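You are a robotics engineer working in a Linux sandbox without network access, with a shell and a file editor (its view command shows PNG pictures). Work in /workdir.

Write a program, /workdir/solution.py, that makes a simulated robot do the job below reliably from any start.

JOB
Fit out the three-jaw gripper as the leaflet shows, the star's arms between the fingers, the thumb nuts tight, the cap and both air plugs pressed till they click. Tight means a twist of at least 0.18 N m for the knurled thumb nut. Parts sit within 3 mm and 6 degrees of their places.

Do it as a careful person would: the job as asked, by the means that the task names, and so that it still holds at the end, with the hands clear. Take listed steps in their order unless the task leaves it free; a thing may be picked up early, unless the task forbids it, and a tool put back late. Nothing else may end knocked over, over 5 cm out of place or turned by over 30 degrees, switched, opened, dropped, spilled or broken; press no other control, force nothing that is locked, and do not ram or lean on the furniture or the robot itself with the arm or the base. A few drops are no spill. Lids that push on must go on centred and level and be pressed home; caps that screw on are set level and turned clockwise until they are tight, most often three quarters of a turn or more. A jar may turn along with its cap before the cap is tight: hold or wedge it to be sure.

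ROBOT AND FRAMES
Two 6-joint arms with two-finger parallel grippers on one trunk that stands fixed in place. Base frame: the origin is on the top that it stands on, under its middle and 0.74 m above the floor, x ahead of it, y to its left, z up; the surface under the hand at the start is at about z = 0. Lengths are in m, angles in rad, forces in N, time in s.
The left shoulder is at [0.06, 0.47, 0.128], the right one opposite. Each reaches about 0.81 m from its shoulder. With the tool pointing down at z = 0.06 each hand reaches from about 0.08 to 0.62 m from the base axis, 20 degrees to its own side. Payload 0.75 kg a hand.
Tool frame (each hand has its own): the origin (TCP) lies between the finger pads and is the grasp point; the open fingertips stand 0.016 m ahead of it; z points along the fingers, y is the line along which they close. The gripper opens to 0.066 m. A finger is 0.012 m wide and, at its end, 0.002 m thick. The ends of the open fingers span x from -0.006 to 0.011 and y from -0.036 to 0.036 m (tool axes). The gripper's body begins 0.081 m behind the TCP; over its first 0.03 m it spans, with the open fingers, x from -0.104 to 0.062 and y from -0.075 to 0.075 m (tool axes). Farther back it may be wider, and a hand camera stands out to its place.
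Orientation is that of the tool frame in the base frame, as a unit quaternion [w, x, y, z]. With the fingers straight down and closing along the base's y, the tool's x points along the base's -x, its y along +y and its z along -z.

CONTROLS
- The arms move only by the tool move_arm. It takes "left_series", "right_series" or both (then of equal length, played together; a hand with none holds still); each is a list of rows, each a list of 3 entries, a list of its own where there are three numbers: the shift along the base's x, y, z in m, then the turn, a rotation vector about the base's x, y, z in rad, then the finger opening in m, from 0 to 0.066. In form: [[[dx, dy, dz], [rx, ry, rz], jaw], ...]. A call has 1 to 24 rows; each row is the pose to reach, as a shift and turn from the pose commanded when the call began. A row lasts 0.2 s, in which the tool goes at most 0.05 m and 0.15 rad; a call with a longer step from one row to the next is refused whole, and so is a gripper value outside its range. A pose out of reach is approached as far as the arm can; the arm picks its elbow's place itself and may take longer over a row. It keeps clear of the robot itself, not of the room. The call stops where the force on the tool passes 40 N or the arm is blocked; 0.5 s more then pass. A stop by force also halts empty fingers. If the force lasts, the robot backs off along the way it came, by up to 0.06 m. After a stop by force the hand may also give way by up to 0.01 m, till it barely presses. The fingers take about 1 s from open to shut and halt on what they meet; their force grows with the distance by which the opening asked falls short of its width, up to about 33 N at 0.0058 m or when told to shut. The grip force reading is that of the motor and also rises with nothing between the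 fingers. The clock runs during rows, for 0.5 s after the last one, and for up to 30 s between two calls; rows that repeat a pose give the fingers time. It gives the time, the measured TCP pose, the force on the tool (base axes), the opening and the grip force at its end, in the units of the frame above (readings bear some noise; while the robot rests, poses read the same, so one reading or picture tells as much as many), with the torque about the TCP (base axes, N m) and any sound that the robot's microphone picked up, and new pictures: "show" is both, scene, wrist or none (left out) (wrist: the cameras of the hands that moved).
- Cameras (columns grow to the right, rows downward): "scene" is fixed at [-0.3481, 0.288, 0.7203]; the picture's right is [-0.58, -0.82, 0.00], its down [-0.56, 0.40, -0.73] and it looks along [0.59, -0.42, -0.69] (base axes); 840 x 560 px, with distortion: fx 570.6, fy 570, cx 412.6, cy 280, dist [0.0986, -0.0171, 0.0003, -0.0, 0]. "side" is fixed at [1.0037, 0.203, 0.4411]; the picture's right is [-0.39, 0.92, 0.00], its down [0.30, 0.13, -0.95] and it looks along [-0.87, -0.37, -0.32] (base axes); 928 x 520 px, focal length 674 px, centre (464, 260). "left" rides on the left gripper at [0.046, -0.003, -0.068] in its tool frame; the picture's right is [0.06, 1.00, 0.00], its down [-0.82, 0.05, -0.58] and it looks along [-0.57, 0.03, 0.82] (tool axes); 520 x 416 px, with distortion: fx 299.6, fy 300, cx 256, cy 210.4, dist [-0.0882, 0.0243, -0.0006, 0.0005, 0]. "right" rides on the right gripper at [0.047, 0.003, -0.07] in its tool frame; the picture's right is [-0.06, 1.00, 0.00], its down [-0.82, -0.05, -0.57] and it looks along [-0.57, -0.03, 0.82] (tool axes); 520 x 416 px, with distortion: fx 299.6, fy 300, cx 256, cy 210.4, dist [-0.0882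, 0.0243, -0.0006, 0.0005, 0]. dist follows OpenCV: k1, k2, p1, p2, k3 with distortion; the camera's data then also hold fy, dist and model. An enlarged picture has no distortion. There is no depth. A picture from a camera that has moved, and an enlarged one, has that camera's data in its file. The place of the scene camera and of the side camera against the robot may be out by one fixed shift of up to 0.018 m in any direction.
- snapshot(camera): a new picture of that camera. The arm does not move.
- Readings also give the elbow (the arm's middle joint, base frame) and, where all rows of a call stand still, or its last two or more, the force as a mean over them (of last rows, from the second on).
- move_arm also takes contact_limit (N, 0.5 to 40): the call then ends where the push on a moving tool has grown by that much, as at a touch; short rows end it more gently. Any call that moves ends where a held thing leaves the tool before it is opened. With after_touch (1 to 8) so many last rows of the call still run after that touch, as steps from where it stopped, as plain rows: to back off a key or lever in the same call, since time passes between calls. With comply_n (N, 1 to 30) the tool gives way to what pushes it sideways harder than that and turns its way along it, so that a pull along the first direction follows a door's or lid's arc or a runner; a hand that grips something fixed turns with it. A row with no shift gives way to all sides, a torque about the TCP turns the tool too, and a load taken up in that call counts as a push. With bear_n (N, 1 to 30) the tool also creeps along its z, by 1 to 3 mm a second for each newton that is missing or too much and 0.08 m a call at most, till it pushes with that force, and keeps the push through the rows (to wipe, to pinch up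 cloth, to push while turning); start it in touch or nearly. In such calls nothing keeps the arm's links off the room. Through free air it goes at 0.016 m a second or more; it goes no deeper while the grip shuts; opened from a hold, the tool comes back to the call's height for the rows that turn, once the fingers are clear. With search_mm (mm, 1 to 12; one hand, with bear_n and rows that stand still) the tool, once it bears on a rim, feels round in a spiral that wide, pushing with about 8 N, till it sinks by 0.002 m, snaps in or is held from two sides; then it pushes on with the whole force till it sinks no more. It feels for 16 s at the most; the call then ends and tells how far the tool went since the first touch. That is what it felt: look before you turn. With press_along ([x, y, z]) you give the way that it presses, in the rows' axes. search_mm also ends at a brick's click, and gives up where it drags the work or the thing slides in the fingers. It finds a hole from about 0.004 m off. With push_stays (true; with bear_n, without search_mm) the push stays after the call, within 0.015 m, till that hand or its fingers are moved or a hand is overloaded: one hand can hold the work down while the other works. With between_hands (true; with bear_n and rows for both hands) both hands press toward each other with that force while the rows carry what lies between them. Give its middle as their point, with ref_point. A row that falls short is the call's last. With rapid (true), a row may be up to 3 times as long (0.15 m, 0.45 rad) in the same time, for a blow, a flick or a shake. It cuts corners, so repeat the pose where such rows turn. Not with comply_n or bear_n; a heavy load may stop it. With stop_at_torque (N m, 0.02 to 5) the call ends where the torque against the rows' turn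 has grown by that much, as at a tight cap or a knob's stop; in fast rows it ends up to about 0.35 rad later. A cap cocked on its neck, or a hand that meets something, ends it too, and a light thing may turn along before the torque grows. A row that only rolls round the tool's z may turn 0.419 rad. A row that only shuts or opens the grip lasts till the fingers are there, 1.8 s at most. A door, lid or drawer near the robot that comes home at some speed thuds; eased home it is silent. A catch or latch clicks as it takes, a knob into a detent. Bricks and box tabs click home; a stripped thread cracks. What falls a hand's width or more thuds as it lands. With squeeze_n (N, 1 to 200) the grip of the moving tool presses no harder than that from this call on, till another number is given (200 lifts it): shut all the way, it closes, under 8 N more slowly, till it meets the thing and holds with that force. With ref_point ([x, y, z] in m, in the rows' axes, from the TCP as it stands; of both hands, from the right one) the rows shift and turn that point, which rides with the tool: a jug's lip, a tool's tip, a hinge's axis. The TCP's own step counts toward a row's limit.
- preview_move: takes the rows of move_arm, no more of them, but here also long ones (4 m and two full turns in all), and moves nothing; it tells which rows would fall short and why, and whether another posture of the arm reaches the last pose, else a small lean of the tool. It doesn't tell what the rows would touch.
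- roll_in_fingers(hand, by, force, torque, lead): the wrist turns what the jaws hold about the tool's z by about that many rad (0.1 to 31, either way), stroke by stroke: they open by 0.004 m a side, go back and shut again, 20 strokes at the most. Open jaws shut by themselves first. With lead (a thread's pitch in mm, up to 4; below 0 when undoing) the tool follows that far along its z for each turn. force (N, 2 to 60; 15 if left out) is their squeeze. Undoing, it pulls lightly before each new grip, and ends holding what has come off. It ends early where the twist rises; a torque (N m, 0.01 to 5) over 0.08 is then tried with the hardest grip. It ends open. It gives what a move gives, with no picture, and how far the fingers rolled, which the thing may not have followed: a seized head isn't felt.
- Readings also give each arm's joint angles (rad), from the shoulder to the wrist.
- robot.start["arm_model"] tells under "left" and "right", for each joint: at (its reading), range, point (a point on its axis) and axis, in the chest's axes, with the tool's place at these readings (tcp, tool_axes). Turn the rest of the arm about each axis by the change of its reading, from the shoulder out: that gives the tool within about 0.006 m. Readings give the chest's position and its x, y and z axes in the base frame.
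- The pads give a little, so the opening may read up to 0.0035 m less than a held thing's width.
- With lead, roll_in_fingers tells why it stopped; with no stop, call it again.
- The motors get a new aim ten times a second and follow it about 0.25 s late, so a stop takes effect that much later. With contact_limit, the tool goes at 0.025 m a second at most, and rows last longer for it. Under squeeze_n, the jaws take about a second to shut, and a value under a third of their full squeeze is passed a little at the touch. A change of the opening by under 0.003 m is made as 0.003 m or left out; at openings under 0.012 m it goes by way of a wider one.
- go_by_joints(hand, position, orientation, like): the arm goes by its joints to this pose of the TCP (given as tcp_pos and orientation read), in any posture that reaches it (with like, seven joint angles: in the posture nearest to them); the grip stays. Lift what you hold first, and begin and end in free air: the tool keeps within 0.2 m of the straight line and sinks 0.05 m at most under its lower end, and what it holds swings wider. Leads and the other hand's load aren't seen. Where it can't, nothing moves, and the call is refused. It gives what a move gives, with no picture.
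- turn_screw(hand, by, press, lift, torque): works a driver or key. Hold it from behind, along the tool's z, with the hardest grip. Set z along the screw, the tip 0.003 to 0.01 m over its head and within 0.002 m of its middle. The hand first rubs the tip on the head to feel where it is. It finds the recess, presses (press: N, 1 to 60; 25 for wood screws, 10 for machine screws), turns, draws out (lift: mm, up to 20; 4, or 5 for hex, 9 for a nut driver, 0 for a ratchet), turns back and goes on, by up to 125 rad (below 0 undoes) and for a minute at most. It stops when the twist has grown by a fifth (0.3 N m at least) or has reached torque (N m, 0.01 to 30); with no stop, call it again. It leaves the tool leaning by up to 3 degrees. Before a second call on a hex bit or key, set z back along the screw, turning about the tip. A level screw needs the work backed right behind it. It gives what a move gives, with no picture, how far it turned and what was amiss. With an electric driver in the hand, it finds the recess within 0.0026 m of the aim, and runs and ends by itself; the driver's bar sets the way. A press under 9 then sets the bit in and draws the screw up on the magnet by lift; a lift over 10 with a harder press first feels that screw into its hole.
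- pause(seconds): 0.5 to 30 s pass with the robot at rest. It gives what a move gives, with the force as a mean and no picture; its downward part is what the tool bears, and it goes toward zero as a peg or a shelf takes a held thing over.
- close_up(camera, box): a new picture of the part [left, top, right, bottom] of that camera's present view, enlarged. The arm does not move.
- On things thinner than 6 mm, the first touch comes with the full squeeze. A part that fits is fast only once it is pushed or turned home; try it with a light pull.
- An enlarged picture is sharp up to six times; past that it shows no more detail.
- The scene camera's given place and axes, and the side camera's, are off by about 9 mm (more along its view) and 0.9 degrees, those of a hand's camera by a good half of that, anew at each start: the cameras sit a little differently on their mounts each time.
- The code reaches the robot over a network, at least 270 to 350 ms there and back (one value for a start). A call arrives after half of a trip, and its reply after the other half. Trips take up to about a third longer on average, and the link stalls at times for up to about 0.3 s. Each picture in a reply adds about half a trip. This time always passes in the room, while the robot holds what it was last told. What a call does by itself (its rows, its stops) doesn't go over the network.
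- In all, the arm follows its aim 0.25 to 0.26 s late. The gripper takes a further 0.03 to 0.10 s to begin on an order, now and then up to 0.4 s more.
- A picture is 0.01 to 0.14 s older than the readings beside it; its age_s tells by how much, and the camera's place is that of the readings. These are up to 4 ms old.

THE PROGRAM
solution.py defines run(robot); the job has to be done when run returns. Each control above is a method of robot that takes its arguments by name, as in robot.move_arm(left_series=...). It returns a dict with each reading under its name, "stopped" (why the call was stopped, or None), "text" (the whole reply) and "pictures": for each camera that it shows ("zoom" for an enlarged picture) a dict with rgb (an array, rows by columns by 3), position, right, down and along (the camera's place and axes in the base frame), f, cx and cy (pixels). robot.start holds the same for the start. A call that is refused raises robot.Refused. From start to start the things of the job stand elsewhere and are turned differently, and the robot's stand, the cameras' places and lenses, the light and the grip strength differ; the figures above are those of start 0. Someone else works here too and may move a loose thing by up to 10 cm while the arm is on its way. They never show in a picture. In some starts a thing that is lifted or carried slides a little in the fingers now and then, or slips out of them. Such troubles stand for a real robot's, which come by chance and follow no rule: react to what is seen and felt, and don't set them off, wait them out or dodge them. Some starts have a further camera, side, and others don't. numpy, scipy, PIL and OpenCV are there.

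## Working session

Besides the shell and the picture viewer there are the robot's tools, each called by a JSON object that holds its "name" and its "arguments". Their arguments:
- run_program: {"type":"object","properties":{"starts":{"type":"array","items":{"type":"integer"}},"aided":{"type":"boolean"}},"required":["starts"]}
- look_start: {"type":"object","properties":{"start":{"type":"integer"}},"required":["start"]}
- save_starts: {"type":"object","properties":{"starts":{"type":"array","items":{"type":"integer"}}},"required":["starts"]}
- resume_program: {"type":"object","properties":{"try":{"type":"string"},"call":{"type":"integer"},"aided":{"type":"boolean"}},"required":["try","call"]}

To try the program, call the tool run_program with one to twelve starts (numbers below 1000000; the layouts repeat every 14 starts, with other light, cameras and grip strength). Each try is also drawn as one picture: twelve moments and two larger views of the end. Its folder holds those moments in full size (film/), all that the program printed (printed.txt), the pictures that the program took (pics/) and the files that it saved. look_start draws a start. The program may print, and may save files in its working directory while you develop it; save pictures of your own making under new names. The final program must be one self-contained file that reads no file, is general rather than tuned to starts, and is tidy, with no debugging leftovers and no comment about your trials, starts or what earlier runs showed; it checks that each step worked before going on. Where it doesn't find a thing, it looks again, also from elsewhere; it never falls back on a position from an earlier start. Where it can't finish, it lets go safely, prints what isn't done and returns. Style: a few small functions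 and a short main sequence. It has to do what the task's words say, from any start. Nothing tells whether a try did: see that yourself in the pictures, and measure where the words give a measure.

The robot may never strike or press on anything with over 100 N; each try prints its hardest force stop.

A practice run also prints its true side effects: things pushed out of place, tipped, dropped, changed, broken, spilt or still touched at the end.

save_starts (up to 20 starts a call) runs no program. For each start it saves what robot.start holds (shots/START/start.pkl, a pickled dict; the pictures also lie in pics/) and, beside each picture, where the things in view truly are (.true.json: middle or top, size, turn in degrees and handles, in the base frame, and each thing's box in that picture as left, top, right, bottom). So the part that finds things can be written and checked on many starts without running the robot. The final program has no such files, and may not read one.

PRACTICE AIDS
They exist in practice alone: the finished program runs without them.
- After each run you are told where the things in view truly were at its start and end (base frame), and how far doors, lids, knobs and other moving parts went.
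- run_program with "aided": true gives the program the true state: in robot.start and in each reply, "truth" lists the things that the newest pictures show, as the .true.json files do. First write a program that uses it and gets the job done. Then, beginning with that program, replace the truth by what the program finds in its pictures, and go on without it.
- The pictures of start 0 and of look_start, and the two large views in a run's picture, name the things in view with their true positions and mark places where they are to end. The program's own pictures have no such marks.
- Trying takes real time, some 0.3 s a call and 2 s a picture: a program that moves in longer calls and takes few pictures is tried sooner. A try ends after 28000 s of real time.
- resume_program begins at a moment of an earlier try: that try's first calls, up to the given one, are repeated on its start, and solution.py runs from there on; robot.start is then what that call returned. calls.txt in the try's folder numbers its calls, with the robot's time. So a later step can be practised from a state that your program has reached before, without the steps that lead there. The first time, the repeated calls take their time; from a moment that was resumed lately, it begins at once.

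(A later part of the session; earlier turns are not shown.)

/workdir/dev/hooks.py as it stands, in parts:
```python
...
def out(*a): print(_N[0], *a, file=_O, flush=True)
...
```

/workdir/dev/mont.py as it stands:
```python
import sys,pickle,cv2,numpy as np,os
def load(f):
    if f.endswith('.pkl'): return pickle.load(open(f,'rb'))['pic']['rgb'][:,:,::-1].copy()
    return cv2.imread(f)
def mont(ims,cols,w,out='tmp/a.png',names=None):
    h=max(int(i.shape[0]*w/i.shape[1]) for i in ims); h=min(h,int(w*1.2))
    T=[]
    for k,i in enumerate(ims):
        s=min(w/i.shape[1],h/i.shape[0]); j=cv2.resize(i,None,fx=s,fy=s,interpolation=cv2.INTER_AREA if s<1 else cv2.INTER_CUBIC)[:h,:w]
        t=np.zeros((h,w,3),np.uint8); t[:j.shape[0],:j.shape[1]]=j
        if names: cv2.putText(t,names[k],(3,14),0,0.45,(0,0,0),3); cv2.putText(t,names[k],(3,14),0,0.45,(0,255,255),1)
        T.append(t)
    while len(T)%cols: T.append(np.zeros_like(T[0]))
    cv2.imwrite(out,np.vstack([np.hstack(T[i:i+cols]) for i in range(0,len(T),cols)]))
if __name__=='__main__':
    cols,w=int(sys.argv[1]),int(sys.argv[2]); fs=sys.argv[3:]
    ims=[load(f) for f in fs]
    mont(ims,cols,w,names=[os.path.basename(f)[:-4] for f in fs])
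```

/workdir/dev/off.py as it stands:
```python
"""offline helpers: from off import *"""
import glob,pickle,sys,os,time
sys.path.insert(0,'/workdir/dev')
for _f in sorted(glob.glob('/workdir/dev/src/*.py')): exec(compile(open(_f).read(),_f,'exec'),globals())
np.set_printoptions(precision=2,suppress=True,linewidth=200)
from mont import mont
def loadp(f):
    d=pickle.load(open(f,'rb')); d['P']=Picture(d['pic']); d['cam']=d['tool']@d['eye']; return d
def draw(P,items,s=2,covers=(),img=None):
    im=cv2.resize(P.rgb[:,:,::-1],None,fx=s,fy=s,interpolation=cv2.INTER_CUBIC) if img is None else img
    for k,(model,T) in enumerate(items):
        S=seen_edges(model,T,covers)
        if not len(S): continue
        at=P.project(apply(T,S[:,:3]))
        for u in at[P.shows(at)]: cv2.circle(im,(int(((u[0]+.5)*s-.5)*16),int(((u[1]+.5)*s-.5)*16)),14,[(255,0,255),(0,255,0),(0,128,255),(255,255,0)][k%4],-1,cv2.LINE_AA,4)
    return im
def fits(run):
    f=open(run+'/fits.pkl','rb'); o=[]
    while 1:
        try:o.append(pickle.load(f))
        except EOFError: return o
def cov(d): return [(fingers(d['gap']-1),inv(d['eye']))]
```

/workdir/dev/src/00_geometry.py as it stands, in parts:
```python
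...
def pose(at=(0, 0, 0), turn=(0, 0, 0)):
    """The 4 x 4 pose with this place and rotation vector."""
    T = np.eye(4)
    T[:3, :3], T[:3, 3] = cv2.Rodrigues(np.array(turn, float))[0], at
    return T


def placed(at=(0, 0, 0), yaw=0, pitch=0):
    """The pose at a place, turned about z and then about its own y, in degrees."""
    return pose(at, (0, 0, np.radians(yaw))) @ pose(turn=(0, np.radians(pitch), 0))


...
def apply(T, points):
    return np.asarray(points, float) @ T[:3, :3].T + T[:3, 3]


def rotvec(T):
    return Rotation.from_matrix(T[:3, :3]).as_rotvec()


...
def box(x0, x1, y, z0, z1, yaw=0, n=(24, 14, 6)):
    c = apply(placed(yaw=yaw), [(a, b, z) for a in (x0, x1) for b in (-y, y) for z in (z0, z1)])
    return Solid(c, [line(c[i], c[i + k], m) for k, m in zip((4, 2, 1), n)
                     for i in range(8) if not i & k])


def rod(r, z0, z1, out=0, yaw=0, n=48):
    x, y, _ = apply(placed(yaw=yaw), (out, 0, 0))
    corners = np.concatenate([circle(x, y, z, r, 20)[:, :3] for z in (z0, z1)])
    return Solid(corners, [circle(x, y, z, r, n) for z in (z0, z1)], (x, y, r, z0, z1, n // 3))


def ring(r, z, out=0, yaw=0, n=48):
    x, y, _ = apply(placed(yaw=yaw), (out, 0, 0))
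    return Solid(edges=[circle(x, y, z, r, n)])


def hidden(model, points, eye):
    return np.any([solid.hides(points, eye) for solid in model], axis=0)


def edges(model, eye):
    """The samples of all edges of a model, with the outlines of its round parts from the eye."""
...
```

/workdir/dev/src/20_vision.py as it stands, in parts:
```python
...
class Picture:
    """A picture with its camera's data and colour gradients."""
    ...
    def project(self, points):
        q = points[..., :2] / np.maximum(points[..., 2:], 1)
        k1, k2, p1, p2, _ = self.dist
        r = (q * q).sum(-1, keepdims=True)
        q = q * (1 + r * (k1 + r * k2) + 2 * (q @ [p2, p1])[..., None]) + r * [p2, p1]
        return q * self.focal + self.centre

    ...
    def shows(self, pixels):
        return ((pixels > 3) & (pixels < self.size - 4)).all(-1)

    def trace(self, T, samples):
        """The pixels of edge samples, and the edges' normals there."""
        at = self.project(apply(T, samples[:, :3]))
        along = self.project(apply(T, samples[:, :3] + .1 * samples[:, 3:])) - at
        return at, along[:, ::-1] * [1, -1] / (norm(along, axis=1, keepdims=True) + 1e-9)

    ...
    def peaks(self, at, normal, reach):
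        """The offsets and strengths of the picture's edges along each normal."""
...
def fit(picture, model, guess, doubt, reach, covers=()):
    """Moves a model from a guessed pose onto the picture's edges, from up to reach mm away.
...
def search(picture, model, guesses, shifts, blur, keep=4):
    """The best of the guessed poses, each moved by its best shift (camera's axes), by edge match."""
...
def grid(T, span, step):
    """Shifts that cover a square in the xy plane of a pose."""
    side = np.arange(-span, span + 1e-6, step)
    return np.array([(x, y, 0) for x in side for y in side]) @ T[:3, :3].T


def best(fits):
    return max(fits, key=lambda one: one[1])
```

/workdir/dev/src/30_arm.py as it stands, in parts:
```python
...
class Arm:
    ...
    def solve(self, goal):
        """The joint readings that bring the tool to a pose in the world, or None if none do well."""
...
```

View /workdir/tmp/a.png

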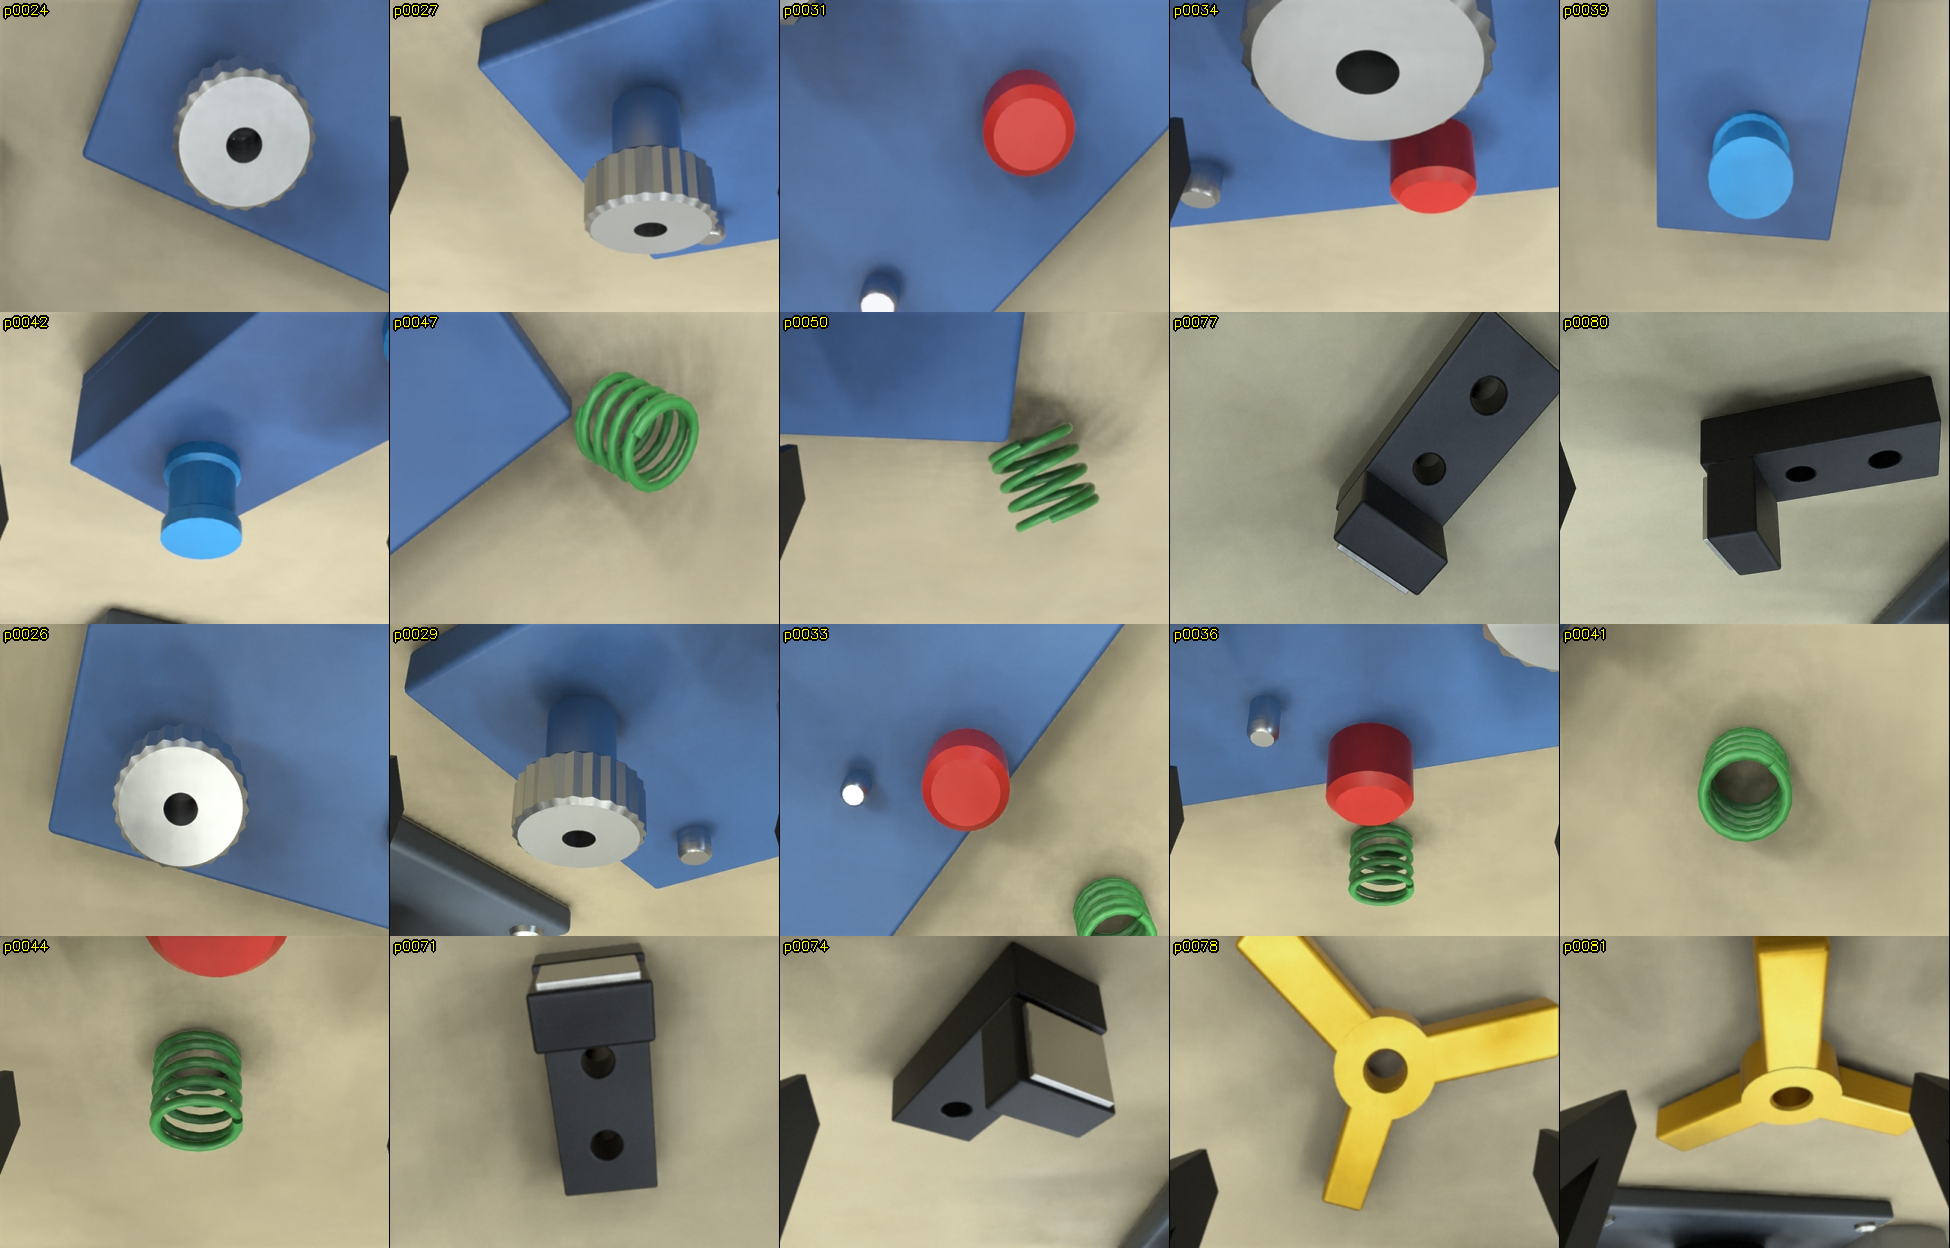

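```bash
cd /workdir && python3 - <<'EOF'
import json
for t in json.load(open('shots/4/pics/000_scene.true.json')) if isinstance(json.load(open('shots/4/pics/000_scene.true.json')),list) else json.load(open('shots/4/pics/000_scene.true.json'))['things']: print({k:v for k,v in t.items() if k!='box'})
EOF
cat > dev/refine2.py <<'EOF'
from off import *
def vis_index(model,T,covers=()):
    E=edges(model,inv(T)[:3,3]); keep=np.ones(len(E),bool)
    for c,at in [(model,T),*covers]: keep&=~hidden(c,apply(inv(at)@T,E[:,:3]),inv(at)[:3,3])
    return np.flatnonzero(keep)
def refine(make,G,data,fixed,reaches=(1.5,1,.6,.4,.3),doubt=(5,5,5,1,1,1),prior=2.):
    keys=[k for k in G if k not in fixed]; G=dict(G); G0=dict(G)
    for reach in reaches:
        m=make(G); ms=[make({**G,k:G[k]+0.01}) for k in keys]
        H=np.eye(len(keys))/prior**2; b=np.array([G0[k]-G[k] for k in keys])/prior**2; scs=[]
        for d in data:
            p=d['P']; T,sc=fit(p,m,d['T'],d.get('doubt',doubt),reach,d.get('cov',())); d['T']=T; scs.append(sc)
            eye=inv(T)[:3,3]; idx=vis_index(m,T,d.get('cov',())); E=edges(m,eye)[idx]
            ok=p.shows(p.trace(T,E)[0]); idx=idx[ok]; E=E[ok]
            v,n=p.trace(T,E); R=max(3,reach*p.focal[0]/norm(T[:3,3]))
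            at,st=p.peaks(v,n,int(R)); e=np.where(st>0.2,at,1e3); j=abs(e).argmin(1); r=e[np.arange(len(e)),j]
            w=st[np.arange(len(e)),j]*np.exp(-.5*(r/(R/2))**2)
            Jp=np.stack([((p.project(apply(T@pose(x[:3],x[3:]),E[:,:3]))-v)*n).sum(1)/1e-4 for x in np.eye(6)*1e-4],1)
            Jg=np.stack([((p.project(apply(T,edges(mm,eye)[idx,:3]))-v)*n).sum(1)/0.01 for mm in ms],1)
            A=Jp.T*w@Jp+np.diag([.1,.1,.1,3e4,3e4,1]); B=Jp.T*w@Jg; K=np.linalg.solve(A,B).T
            H+=Jg.T*w@Jg-K@B; b+=Jg.T@(w*r)-K@(Jp.T@(w*r))
        dx=np.linalg.solve(H,b)
        for k,x in zip(keys,dx): G[k]+=x
    print(np.round(scs,2),{k:round(float(v),2) for k,v in G.items()}); return G
def partpics(name,runs=('008_start4','008_start13','008_start0')):
    o=[]
    for r in runs:
        for l in open(f'runs/{r}/out.txt'):
            w=l.replace('[',' ').replace(']',' ').split()
            if len(w)>2 and w[1]=='PART' and w[2]==name:
                d=loadp(f'runs/{r}/p{int(w[0]):04d}.pkl'); d['at']=np.array(w[3:6],float); d['cov']=cov(d); d['run']=r; d['n']=w[0]; o.append(d)
    return o
EOF
cat > dev/t9.py <<'EOF'
from refine2 import *
def shifted(model,T):
    pass
def nut(G): return [rod(G['rs'],0,G['z1'],n=36),rod(G['rk'],G['z1'],G['z2'],n=36),ring(G['rt'],30),ring(G['rh'],30,n=24)]
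def cap(G): return [rod(G['r'],0,G['z1']),ring(G['rt'],G['h'])]
def plug(G): return [rod(G['r1'],G['z0'],G['z1']),rod(G['r2'],G['z1'],G['z2']),rod(G['r3'],G['z2'],34)]
def star(G): return [rod(G['r'],0,G['h']),ring(G['rh'],G['h'])]+[box(G['r0'],G['L'],G['w'],0,G['h2'],y) for y in (0,120,240)]
def finger(G): return [box(G['x0'],G['x1'],G['w'],0,G['h']),box(G['x2'],G['x3'],G['w2'],G['h'],G['H']),box(G['x4'],G['x2'],G['w3'],G['p0'],G['p1']),ring(G['ra'],G['h'],0,n=24),ring(G['rb'],G['h'],G['xb'],n=24)]
spec=dict(nut=(nut,dict(rs=7,z1=18,rk=12.8,z2=29,rt=11.8,rh=3.1),['rk'],15,[0]),
 cap=(cap,dict(r=9,z1=12.3,rt=7.3,h=14),['r'],7,[0]),
 plug=(plug,dict(r1=8,z0=16,z1=19,r2=7,z2=30,r3=8),['r3'],17,[0]),
 star=(star,dict(r=12,h=12,rh=5.3,r0=10,L=50,w=6,h2=12),['h','r0'],6,range(0,120,6)),
 finger=(finger,dict(x0=-39,x1=12,w=11,h=12,x2=-38,x3=-28,w2=11,H=30,x4=-39,w3=9,p0=14,p1=28,ra=3.4,rb=3.4,xb=-19),['xb'],15,range(0,360,6)))
name=sys.argv[1]; make,G,fixed,h,yaws=spec[name]
D=partpics(name)
if name=='cap': D=[d for d in D if d['run']!='008_start0' and d['n']!='34']
if name=='nut': D=[d for d in D if d['run']!='008_start0']
for d in D:
    c=(0,0,0) if name!='finger' else (13.5,0,0)
    gs=[inv(d['cam'])@placed(d['at']-(0,0,h),y)@pose(c) for y in yaws]
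    found=search(d['P'],make(G),gs,grid(gs[0],20,1),1)
    d['doubt']=(5,5,3,1,1,5 if len(yaws)>1 else .01)
    d['T'],m=best(fit(d['P'],make(G),T,d['doubt'],3,d['cov']) for T in found)
G=refine(make,G,D,fixed)
for d in D: W=d['cam']@d['T']; print(W[:3,3],d['at'],np.degrees(rotvec(W)))
mont([draw(d['P'],[(make(G),d['T'])],covers=d['cov']) for d in D],3,640,out=f'tmp/{name}.png')
EOF
for n in nut cap plug star finger; do echo $n; python3 dev/t9.py $n; done; python3 dev/mont.py 1 1900 tmp/finger.png
```

```text
{'name': 'green spring', 'centre': [0.327, 0.326, 0.013], 'size': [0.019, 0.019, 0.018], 'yaw': -147.0, 'tilt': 38, 'foot_top_z': [-0.002, 0.027]}
{'name': 'pusher star', 'centre': [0.101, -0.13, 0.006], 'size': [0.088, 0.077, 0.012], 'yaw': 66.0, 'tilt': 0, 'foot_top_z': [0.0, 0.012]}
{'name': 'gripper finger', 'centre': [0.278, -0.057, 0.015], 'size': [0.051, 0.022, 0.03], 'yaw': -160.0, 'tilt': 0, 'foot_top_z': [0.0, 0.03]}
{'name': 'gripper finger', 'centre': [0.221, -0.121, 0.015], 'size': [0.051, 0.022, 0.03], 'yaw': 54.0, 'tilt': 0, 'foot_top_z': [0.0, 0.03]}
{'name': 'gripper finger', 'centre': [0.273, -0.265, 0.015], 'size': [0.051, 0.022, 0.03], 'yaw': -169.0, 'tilt': 0, 'foot_top_z': [0.0, 0.03]}
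{'name': 'red cap', 'centre': [0.306, 0.23, 0.019], 'size': [0.018, 0.018, 0.014], 'yaw': -170.0, 'tilt': 0, 'foot_top_z': [0.012, 0.026]}
{'name': 'knurled thumb nut', 'centre': [0.261, 0.166, 0.027], 'size': [0.026, 0.026, 0.03], 'yaw': -170.0, 'tilt': 0, 'foot_top_z': [0.012, 0.042]}
{'name': 'knurled thumb nut', 'centre': [0.251, 0.22, 0.027], 'size': [0.026, 0.026, 0.03], 'yaw': -170.0, 'tilt': 0, 'foot_top_z': [0.012, 0.042]}
{'name': 'knurled thumb nut', 'centre': [0.242, 0.275, 0.027], 'size': [0.026, 0.026, 0.03], 'yaw': -170.0, 'tilt': 0, 'foot_top_z': [0.012, 0.042]}
{'name': 'blue air plug', 'centre': [0.018, 0.261, 0.027], 'size': [0.016, 0.016, 0.034], 'yaw': 166.0, 'tilt': 0, 'foot_top_z': [0.01, 0.044]}
{'name': 'blue air plug', 'centre': [0.03, 0.309, 0.027], 'size': [0.016, 0.016, 0.034], 'yaw': 166.0, 'tilt': 0, 'foot_top_z': [0.01, 0.044]}
{'name': 'parts board', 'centre': [0.279, 0.225, 0.01], 'size': [0.164, 0.11, 0.02], 'yaw': 100.0, 'tilt': 0, 'foot_top_z': [0.0, 0.02]}
{'name': 'plug holder', 'centre': [0.024, 0.285, 0.013], 'size': [0.09, 0.04, 0.026], 'yaw': 76.0, 'tilt': 0, 'foot_top_z': [0.0, 0.026]}
nut
[0.58 0.56 0.66 0.6 ] {'rs': 7.18, 'z1': 19.53, 'rk': 12.8, 'z2': 29.17, 'rt': 11.69, 'rh': 3.18}
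[124.3  125.54  15.23] [122.88 113.79  26.77] [-1.44  0.36  0.01]
[124.17 126.46  14.14] [122.88 113.79  26.77] [ 0.08 -0.12 -0.  ]
[-10.47 165.39  16.75] [ -7.63 163.95  27.63] [ 0.39 -0.59 -0.  ]
[-13.02 166.72  14.56] [ -7.63 163.95  27.63] [ 0.35  0.24 -0.  ]
cap
[0.79 0.79 0.74] {'r': 9.0, 'z1': 12.17, 'rt': 7.02, 'h': 14.25}
[171.05 189.09  12.24] [169.95 176.29  18.77] [-0.19 -0.07 -0.  ]
[ 67.59 230.22  12.82] [ 69.69 230.58  19.63] [-0.35 -0.26 -0.  ]
[ 69.16 231.34  11.55] [ 69.69 230.58  19.63] [-0.25 -0.55 -0.  ]
plug
[0.73 0.7  0.74 0.7 ] {'r1': 8.03, 'z0': 15.91, 'z1': 18.89, 'r2': 6.85, 'z2': 31.04, 'r3': 8.0}
[-117.38  218.97    9.72] [-116.89  216.69   26.77] [-0.43 -0.12 -0.  ]
[-115.65  217.51    9.44] [-116.89  216.69   26.77] [-0.48 -0.61 -0.  ]
[-199.46  108.83   11.16] [-198.89  110.65   27.99] [-0.27 -0.38 -0.  ]
[-199.59  107.86    9.74] [-198.89  110.65   27.99] [ 0.11 -0.09 -0.  ]
star
[0.56 0.57] {'r': 12.85, 'h': 12.0, 'rh': 5.48, 'r0': 10.0, 'L': 45.15, 'w': 6.08, 'h2': 11.27}
[  15.06 -191.58   11.84] [  24.77 -182.      6.94] [ 1.98  0.46 50.31]
[  18.64 -194.87    3.56] [  24.77 -182.      6.94] [-0.13  1.23 51.05]
finger
[0.75 0.68 0.67 0.73 0.61 0.75] {'x0': -38.73, 'x1': 11.81, 'w': 10.91, 'h': 11.8, 'x2': -37.36, 'x3': -27.37, 'w2': 10.84, 'H': 29.65, 'x4': -38.86, 'w3': 8.98, 'p0': 13.7, 'p1': 28.65, 'ra': 3.64, 'rb': 3.55, 'xb': -19.0}
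[ 130.54 -102.61    1.39] [ 159.72 -102.78   15.07] [   0.56    0.82 -159.57]
[ 131.44 -103.23   -0.27] [ 159.72 -102.78   15.07] [   0.29   -0.42 -159.45]
[ 158.95 -124.98    1.31] [ 154.92 -137.45   15.94] [-0.01  0.07 57.3 ]
[ 159.66 -125.78    0.01] [ 154.92 -137.45   15.94] [-1.   -0.01 57.47]
[178.32 -77.41  -0.46] [190.84 -78.32  14.33] [ -1.45  -0.28 160.64]
[175.9  -78.3   -0.64] [190.84 -78.32  14.33] [ -0.34   1.27 160.93]
```

View /workdir/tmp/a.png

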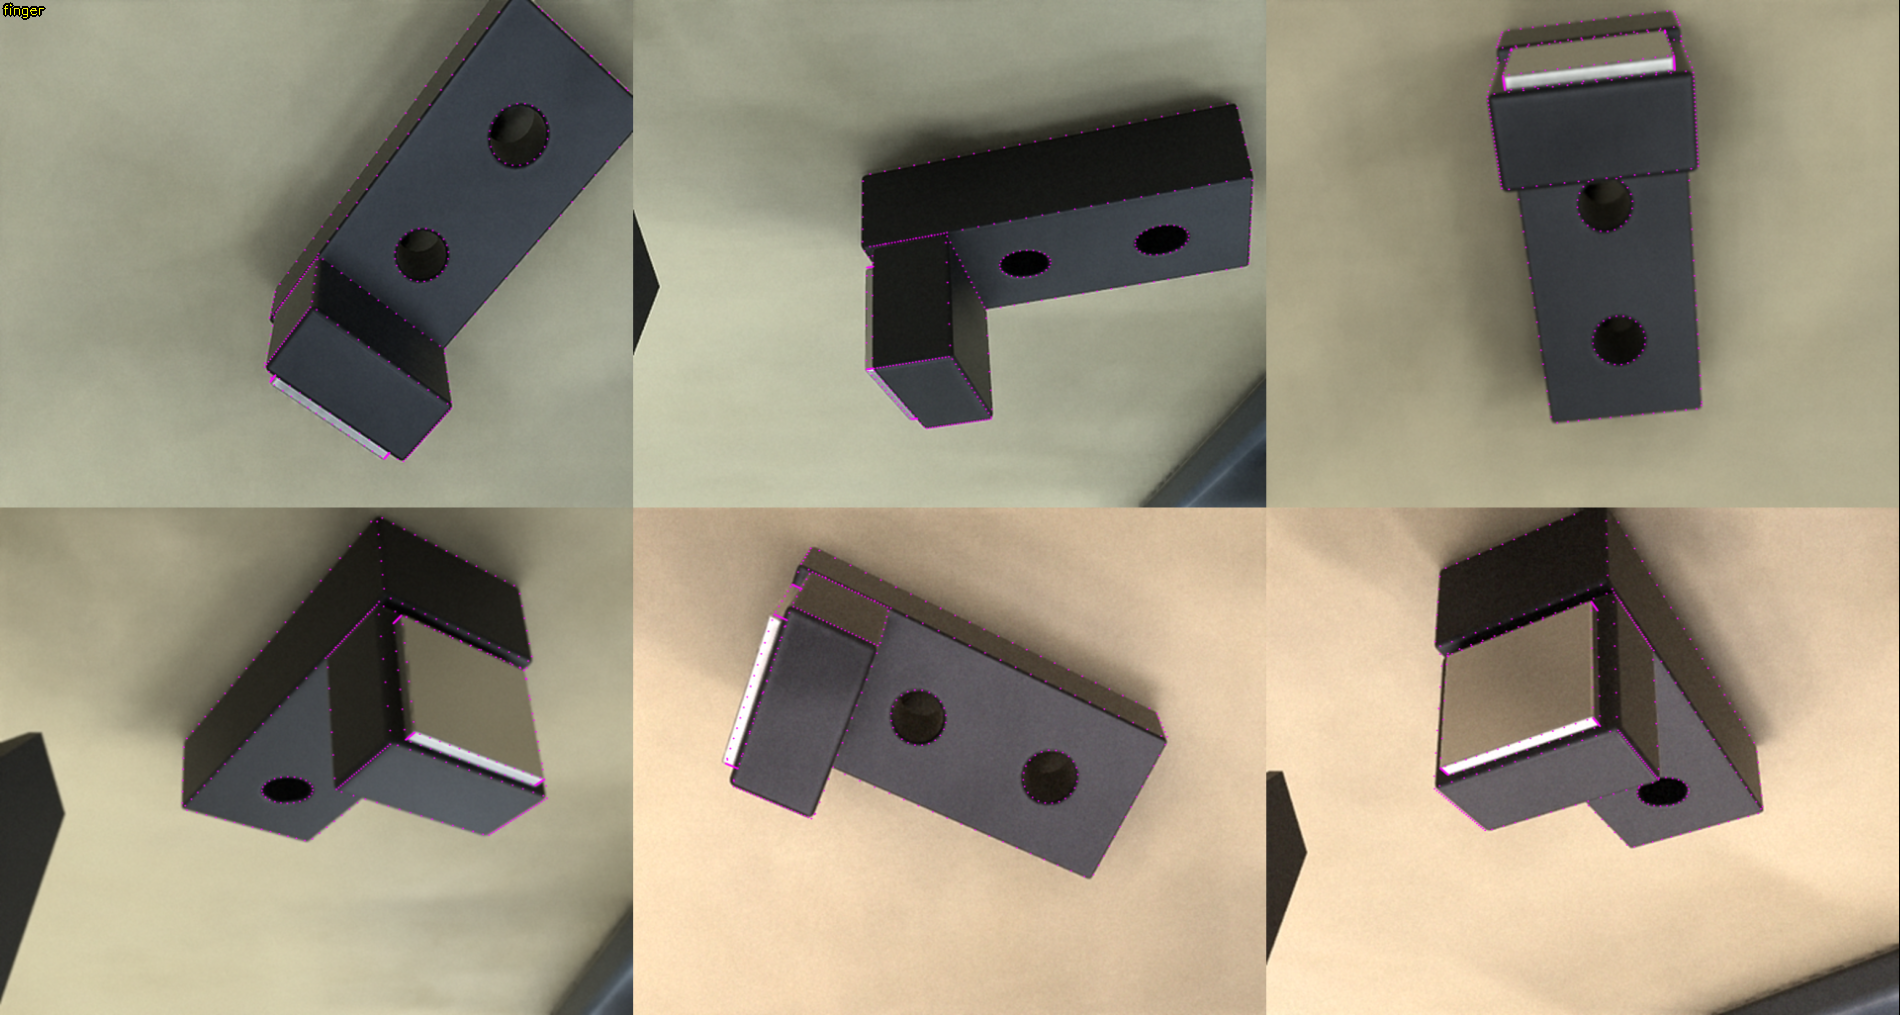

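```bash
cd /workdir && sed -i "s/dict(r=12,h=12,rh=5.3,r0=10,L=50,w=6,h2=12),\['h','r0'\]/dict(r=13.5,h=12,rh=5.75,r0=10,L=47.4,w=6.4,h2=12),['L','r0']/; s/dict(rs=7,z1=18,rk=12.8,z2=29,rt=11.8,rh=3.1),\['rk'\]/dict(rs=7.3,z1=19,rk=13,z2=29,rt=12,rh=3.2),['rt']/" dev/t9.py; python3 dev/t9.py star;python3 dev/t9.py nut; python3 - <<'EOF'
import cv2,pickle,numpy as np
a=cv2.imread('/workdir/tmp/star.png')[:,:1280]
ims=[pickle.load(open(f,'rb'))['pic']['rgb'][:,:,::-1] for f in ['/workdir/runs/008_start13/p0041.pkl','/workdir/runs/008_start13/p0044.pkl','/workdir/runs/008_start4/p0050.pkl']]
c=[cv2.resize(ims[0][120:310,150:340],(426,426),interpolation=cv2.INTER_CUBIC),cv2.resize(ims[1][110:300,170:360],(427,426),interpolation=cv2.INTER_CUBIC),cv2.resize(ims[2][120:310,260:450],(427,426),interpolation=cv2.INTER_CUBIC)]
cv2.imwrite('/workdir/tmp/a.png',np.vstack([a,np.hstack(c)]))
EOF
```

```text
[0.63 0.66] {'r': 13.98, 'h': 12.6, 'rh': 6.03, 'r0': 10.0, 'L': 47.4, 'w': 6.4, 'h2': 11.94}
[  15.73 -188.86    0.61] [  24.77 -182.      6.94] [-0.35  2.3  50.26]
[  16.83 -189.8    -0.66] [  24.77 -182.      6.94] [-0.66  0.65 50.69]
[0.6  0.61 0.66 0.63] {'rs': 7.41, 'z1': 19.24, 'rk': 13.19, 'z2': 29.15, 'rt': 12.0, 'rh': 3.27}
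[124.73 126.18  13.05] [122.88 113.79  26.77] [ 0.68  0.58 -0.  ]
[126.99 126.04  12.81] [122.88 113.79  26.77] [ 0.   -0.34 -0.  ]
[-10.27 163.99  13.23] [ -7.63 163.95  27.63] [ 0.29 -0.54 -0.  ]
[-10.57 164.76  12.75] [ -7.63 163.95  27.63] [ 0.19  0.08 -0.  ]
```

View /workdir/tmp/a.png

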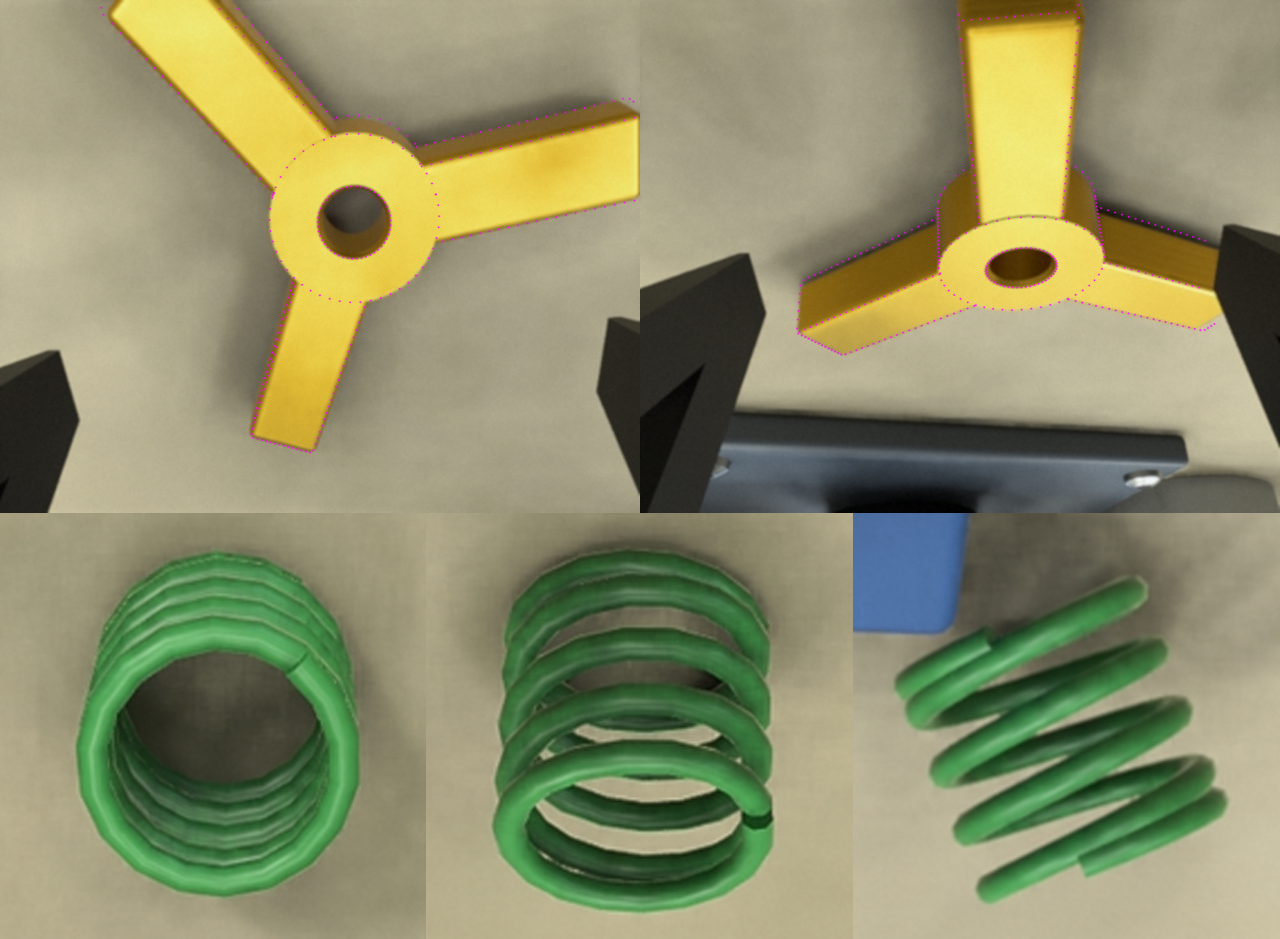

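```bash
cd /workdir && python3 - <<'EOF'
import json,glob
for s in range(14):
    seen={}
    for f in glob.glob(f'shots/{s}/pics/*.true.json'):
        d=json.load(open(f)); d=d if isinstance(d,list) else d['things']
        for t in d: seen[(t['name'],tuple(t['centre']))]=t
    print(s,' | '.join(f"{n.split()[-1]} {int(c[0]*1e3)},{int(c[1]*1e3)}"+(f" y{t['yaw']:.0f} {t['size']}" if n=='leaflet' else '')+(f" tilt{t['tilt']}" if t.get('tilt') else '') for (n,c),t in sorted(seen.items()) if n.split()[-1] not in('nut','board','holder')))
EOF
python3 dev/mont.py 4 480 shots/{13,7,3,8}/pics/000_scene.png shots/{13,7,3,8}/pics/000_left.png $(ls shots/*/pics/000_side.png | head -4)
```

```text
0 plug 95,187 | plug 129,223 | spring 323,-43 | finger 15,-294 | finger 67,-192 | finger 239,-225 | leaflet -122,173 y44 [0.42, 0.193, 0.265] | star -80,-138 | cap 405,39
1 plug 107,136 | plug 122,184 | spring 260,273 | finger 60,-207 | finger 114,-306 | finger 218,-185 | star -94,-88 | cap 426,-2
2 plug 19,179 | plug 27,229 | spring 116,-118 | finger 221,-188 | finger 231,-317 | finger 290,-123 | star 59,-266 | cap 217,206
3 plug 147,280 | plug 166,234 | spring 71,285 | finger 56,-143 | finger 186,-203 | finger 196,-330 | star 13,-252 | cap 299,150
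4 plug 18,261 | plug 30,309 | spring 327,326 tilt38 | finger 221,-121 | finger 273,-265 | finger 278,-57 | star 101,-130 | cap 306,230
5 plug 132,280 | plug 161,320 | spring 16,219 | finger 208,-84 | finger 257,-293 | finger 288,-175 | star 100,-196 | cap 353,181
6 plug 144,238 | plug 151,288 | spring 54,130 | finger 206,-155 | finger 220,-312 | finger 237,-209 | star -1,-152 | cap 325,132
7 plug 136,206 | plug 145,157 | spring 341,294 | finger 188,-199 | finger 190,-156 | finger 284,-316 | star 11,-196 | cap 317,206
8 plug 85,126 | plug 109,170 | spring 61,-117 | finger 183,-336 | finger 233,-238 | finger 252,-138 | star 32,-212 | cap 296,163
9 plug 30,231 | plug 35,182 | spring 4,124 | finger 231,-246 | finger 263,-176 | finger 278,-108 | star 112,-282 | cap 285,174
10 plug 67,132 | plug 74,181 | spring -3,105 | finger 158,-276 | finger 210,-186 | finger 247,-359 | star 14,-301 | cap 204,129
11 plug 3,213 | plug 5,163 | spring 219,246 | finger 214,-301 | finger 251,-156 | finger 297,-220 | star 27,-221 | cap 210,196
12 plug 167,218 | plug 177,267 | spring 268,126 | finger 100,-94 | finger 171,-261 | finger 254,-154 | star 78,-200 | cap 326,275
13 plug 7,155 | plug 16,204 | spring 254,206 | finger 265,-213 | finger 283,-269 | finger 287,-145 | star 157,-190 | cap 201,220
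```

View /workdir/tmp/a.png

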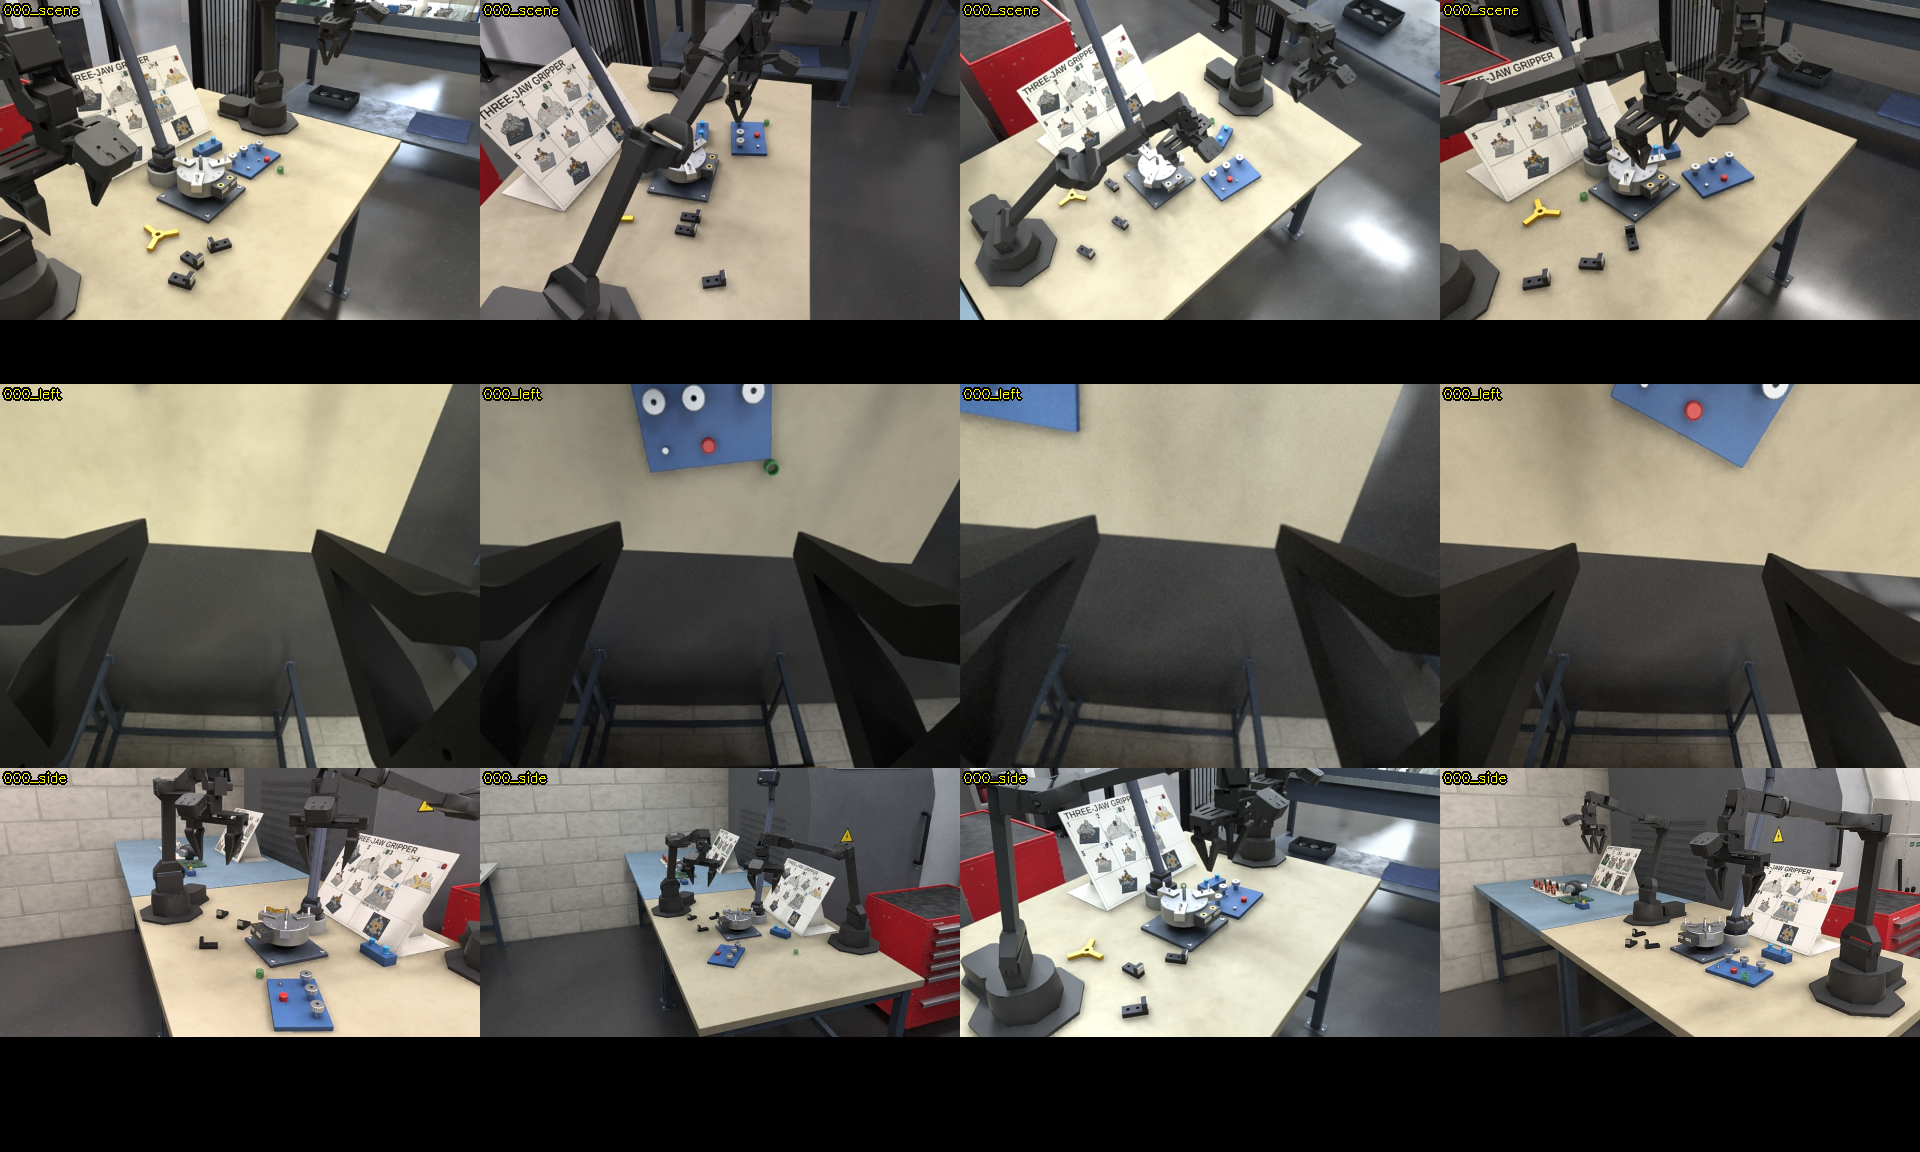

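```bash
cd /workdir && cat > dev/t10.py <<'EOF'
from off import *
ims=[]
def trunk_items(C):
    return [([rod(47,0,42)],C),([box(-30,30,30,42,75)],C),([rod(20,0,300,n=24)],C@pose((-3,0,75),(0,-np.radians(18),0)))]
for s,c in ((13,'scene'),(7,'scene'),(3,'scene'),(0,'side'),(8,'scene'),(3,'side')):
    st=pickle.load(open(f'shots/{s}/start.pkl','rb'))
    if c not in st['pictures']: continue
    P=Picture(st['pictures'][c]); im=draw(P,trunk_items(inv(P.read)),s=4)
    u=(P.project(apply(inv(P.read),(0,0,130)))*4).astype(int)
    ims.append(im[max(u[1]-500,0):u[1]+450,max(u[0]-400,0):u[0]+400])
mont(ims,3,620)
EOF
python3 dev/t10.py
```

```text
(no output)
```

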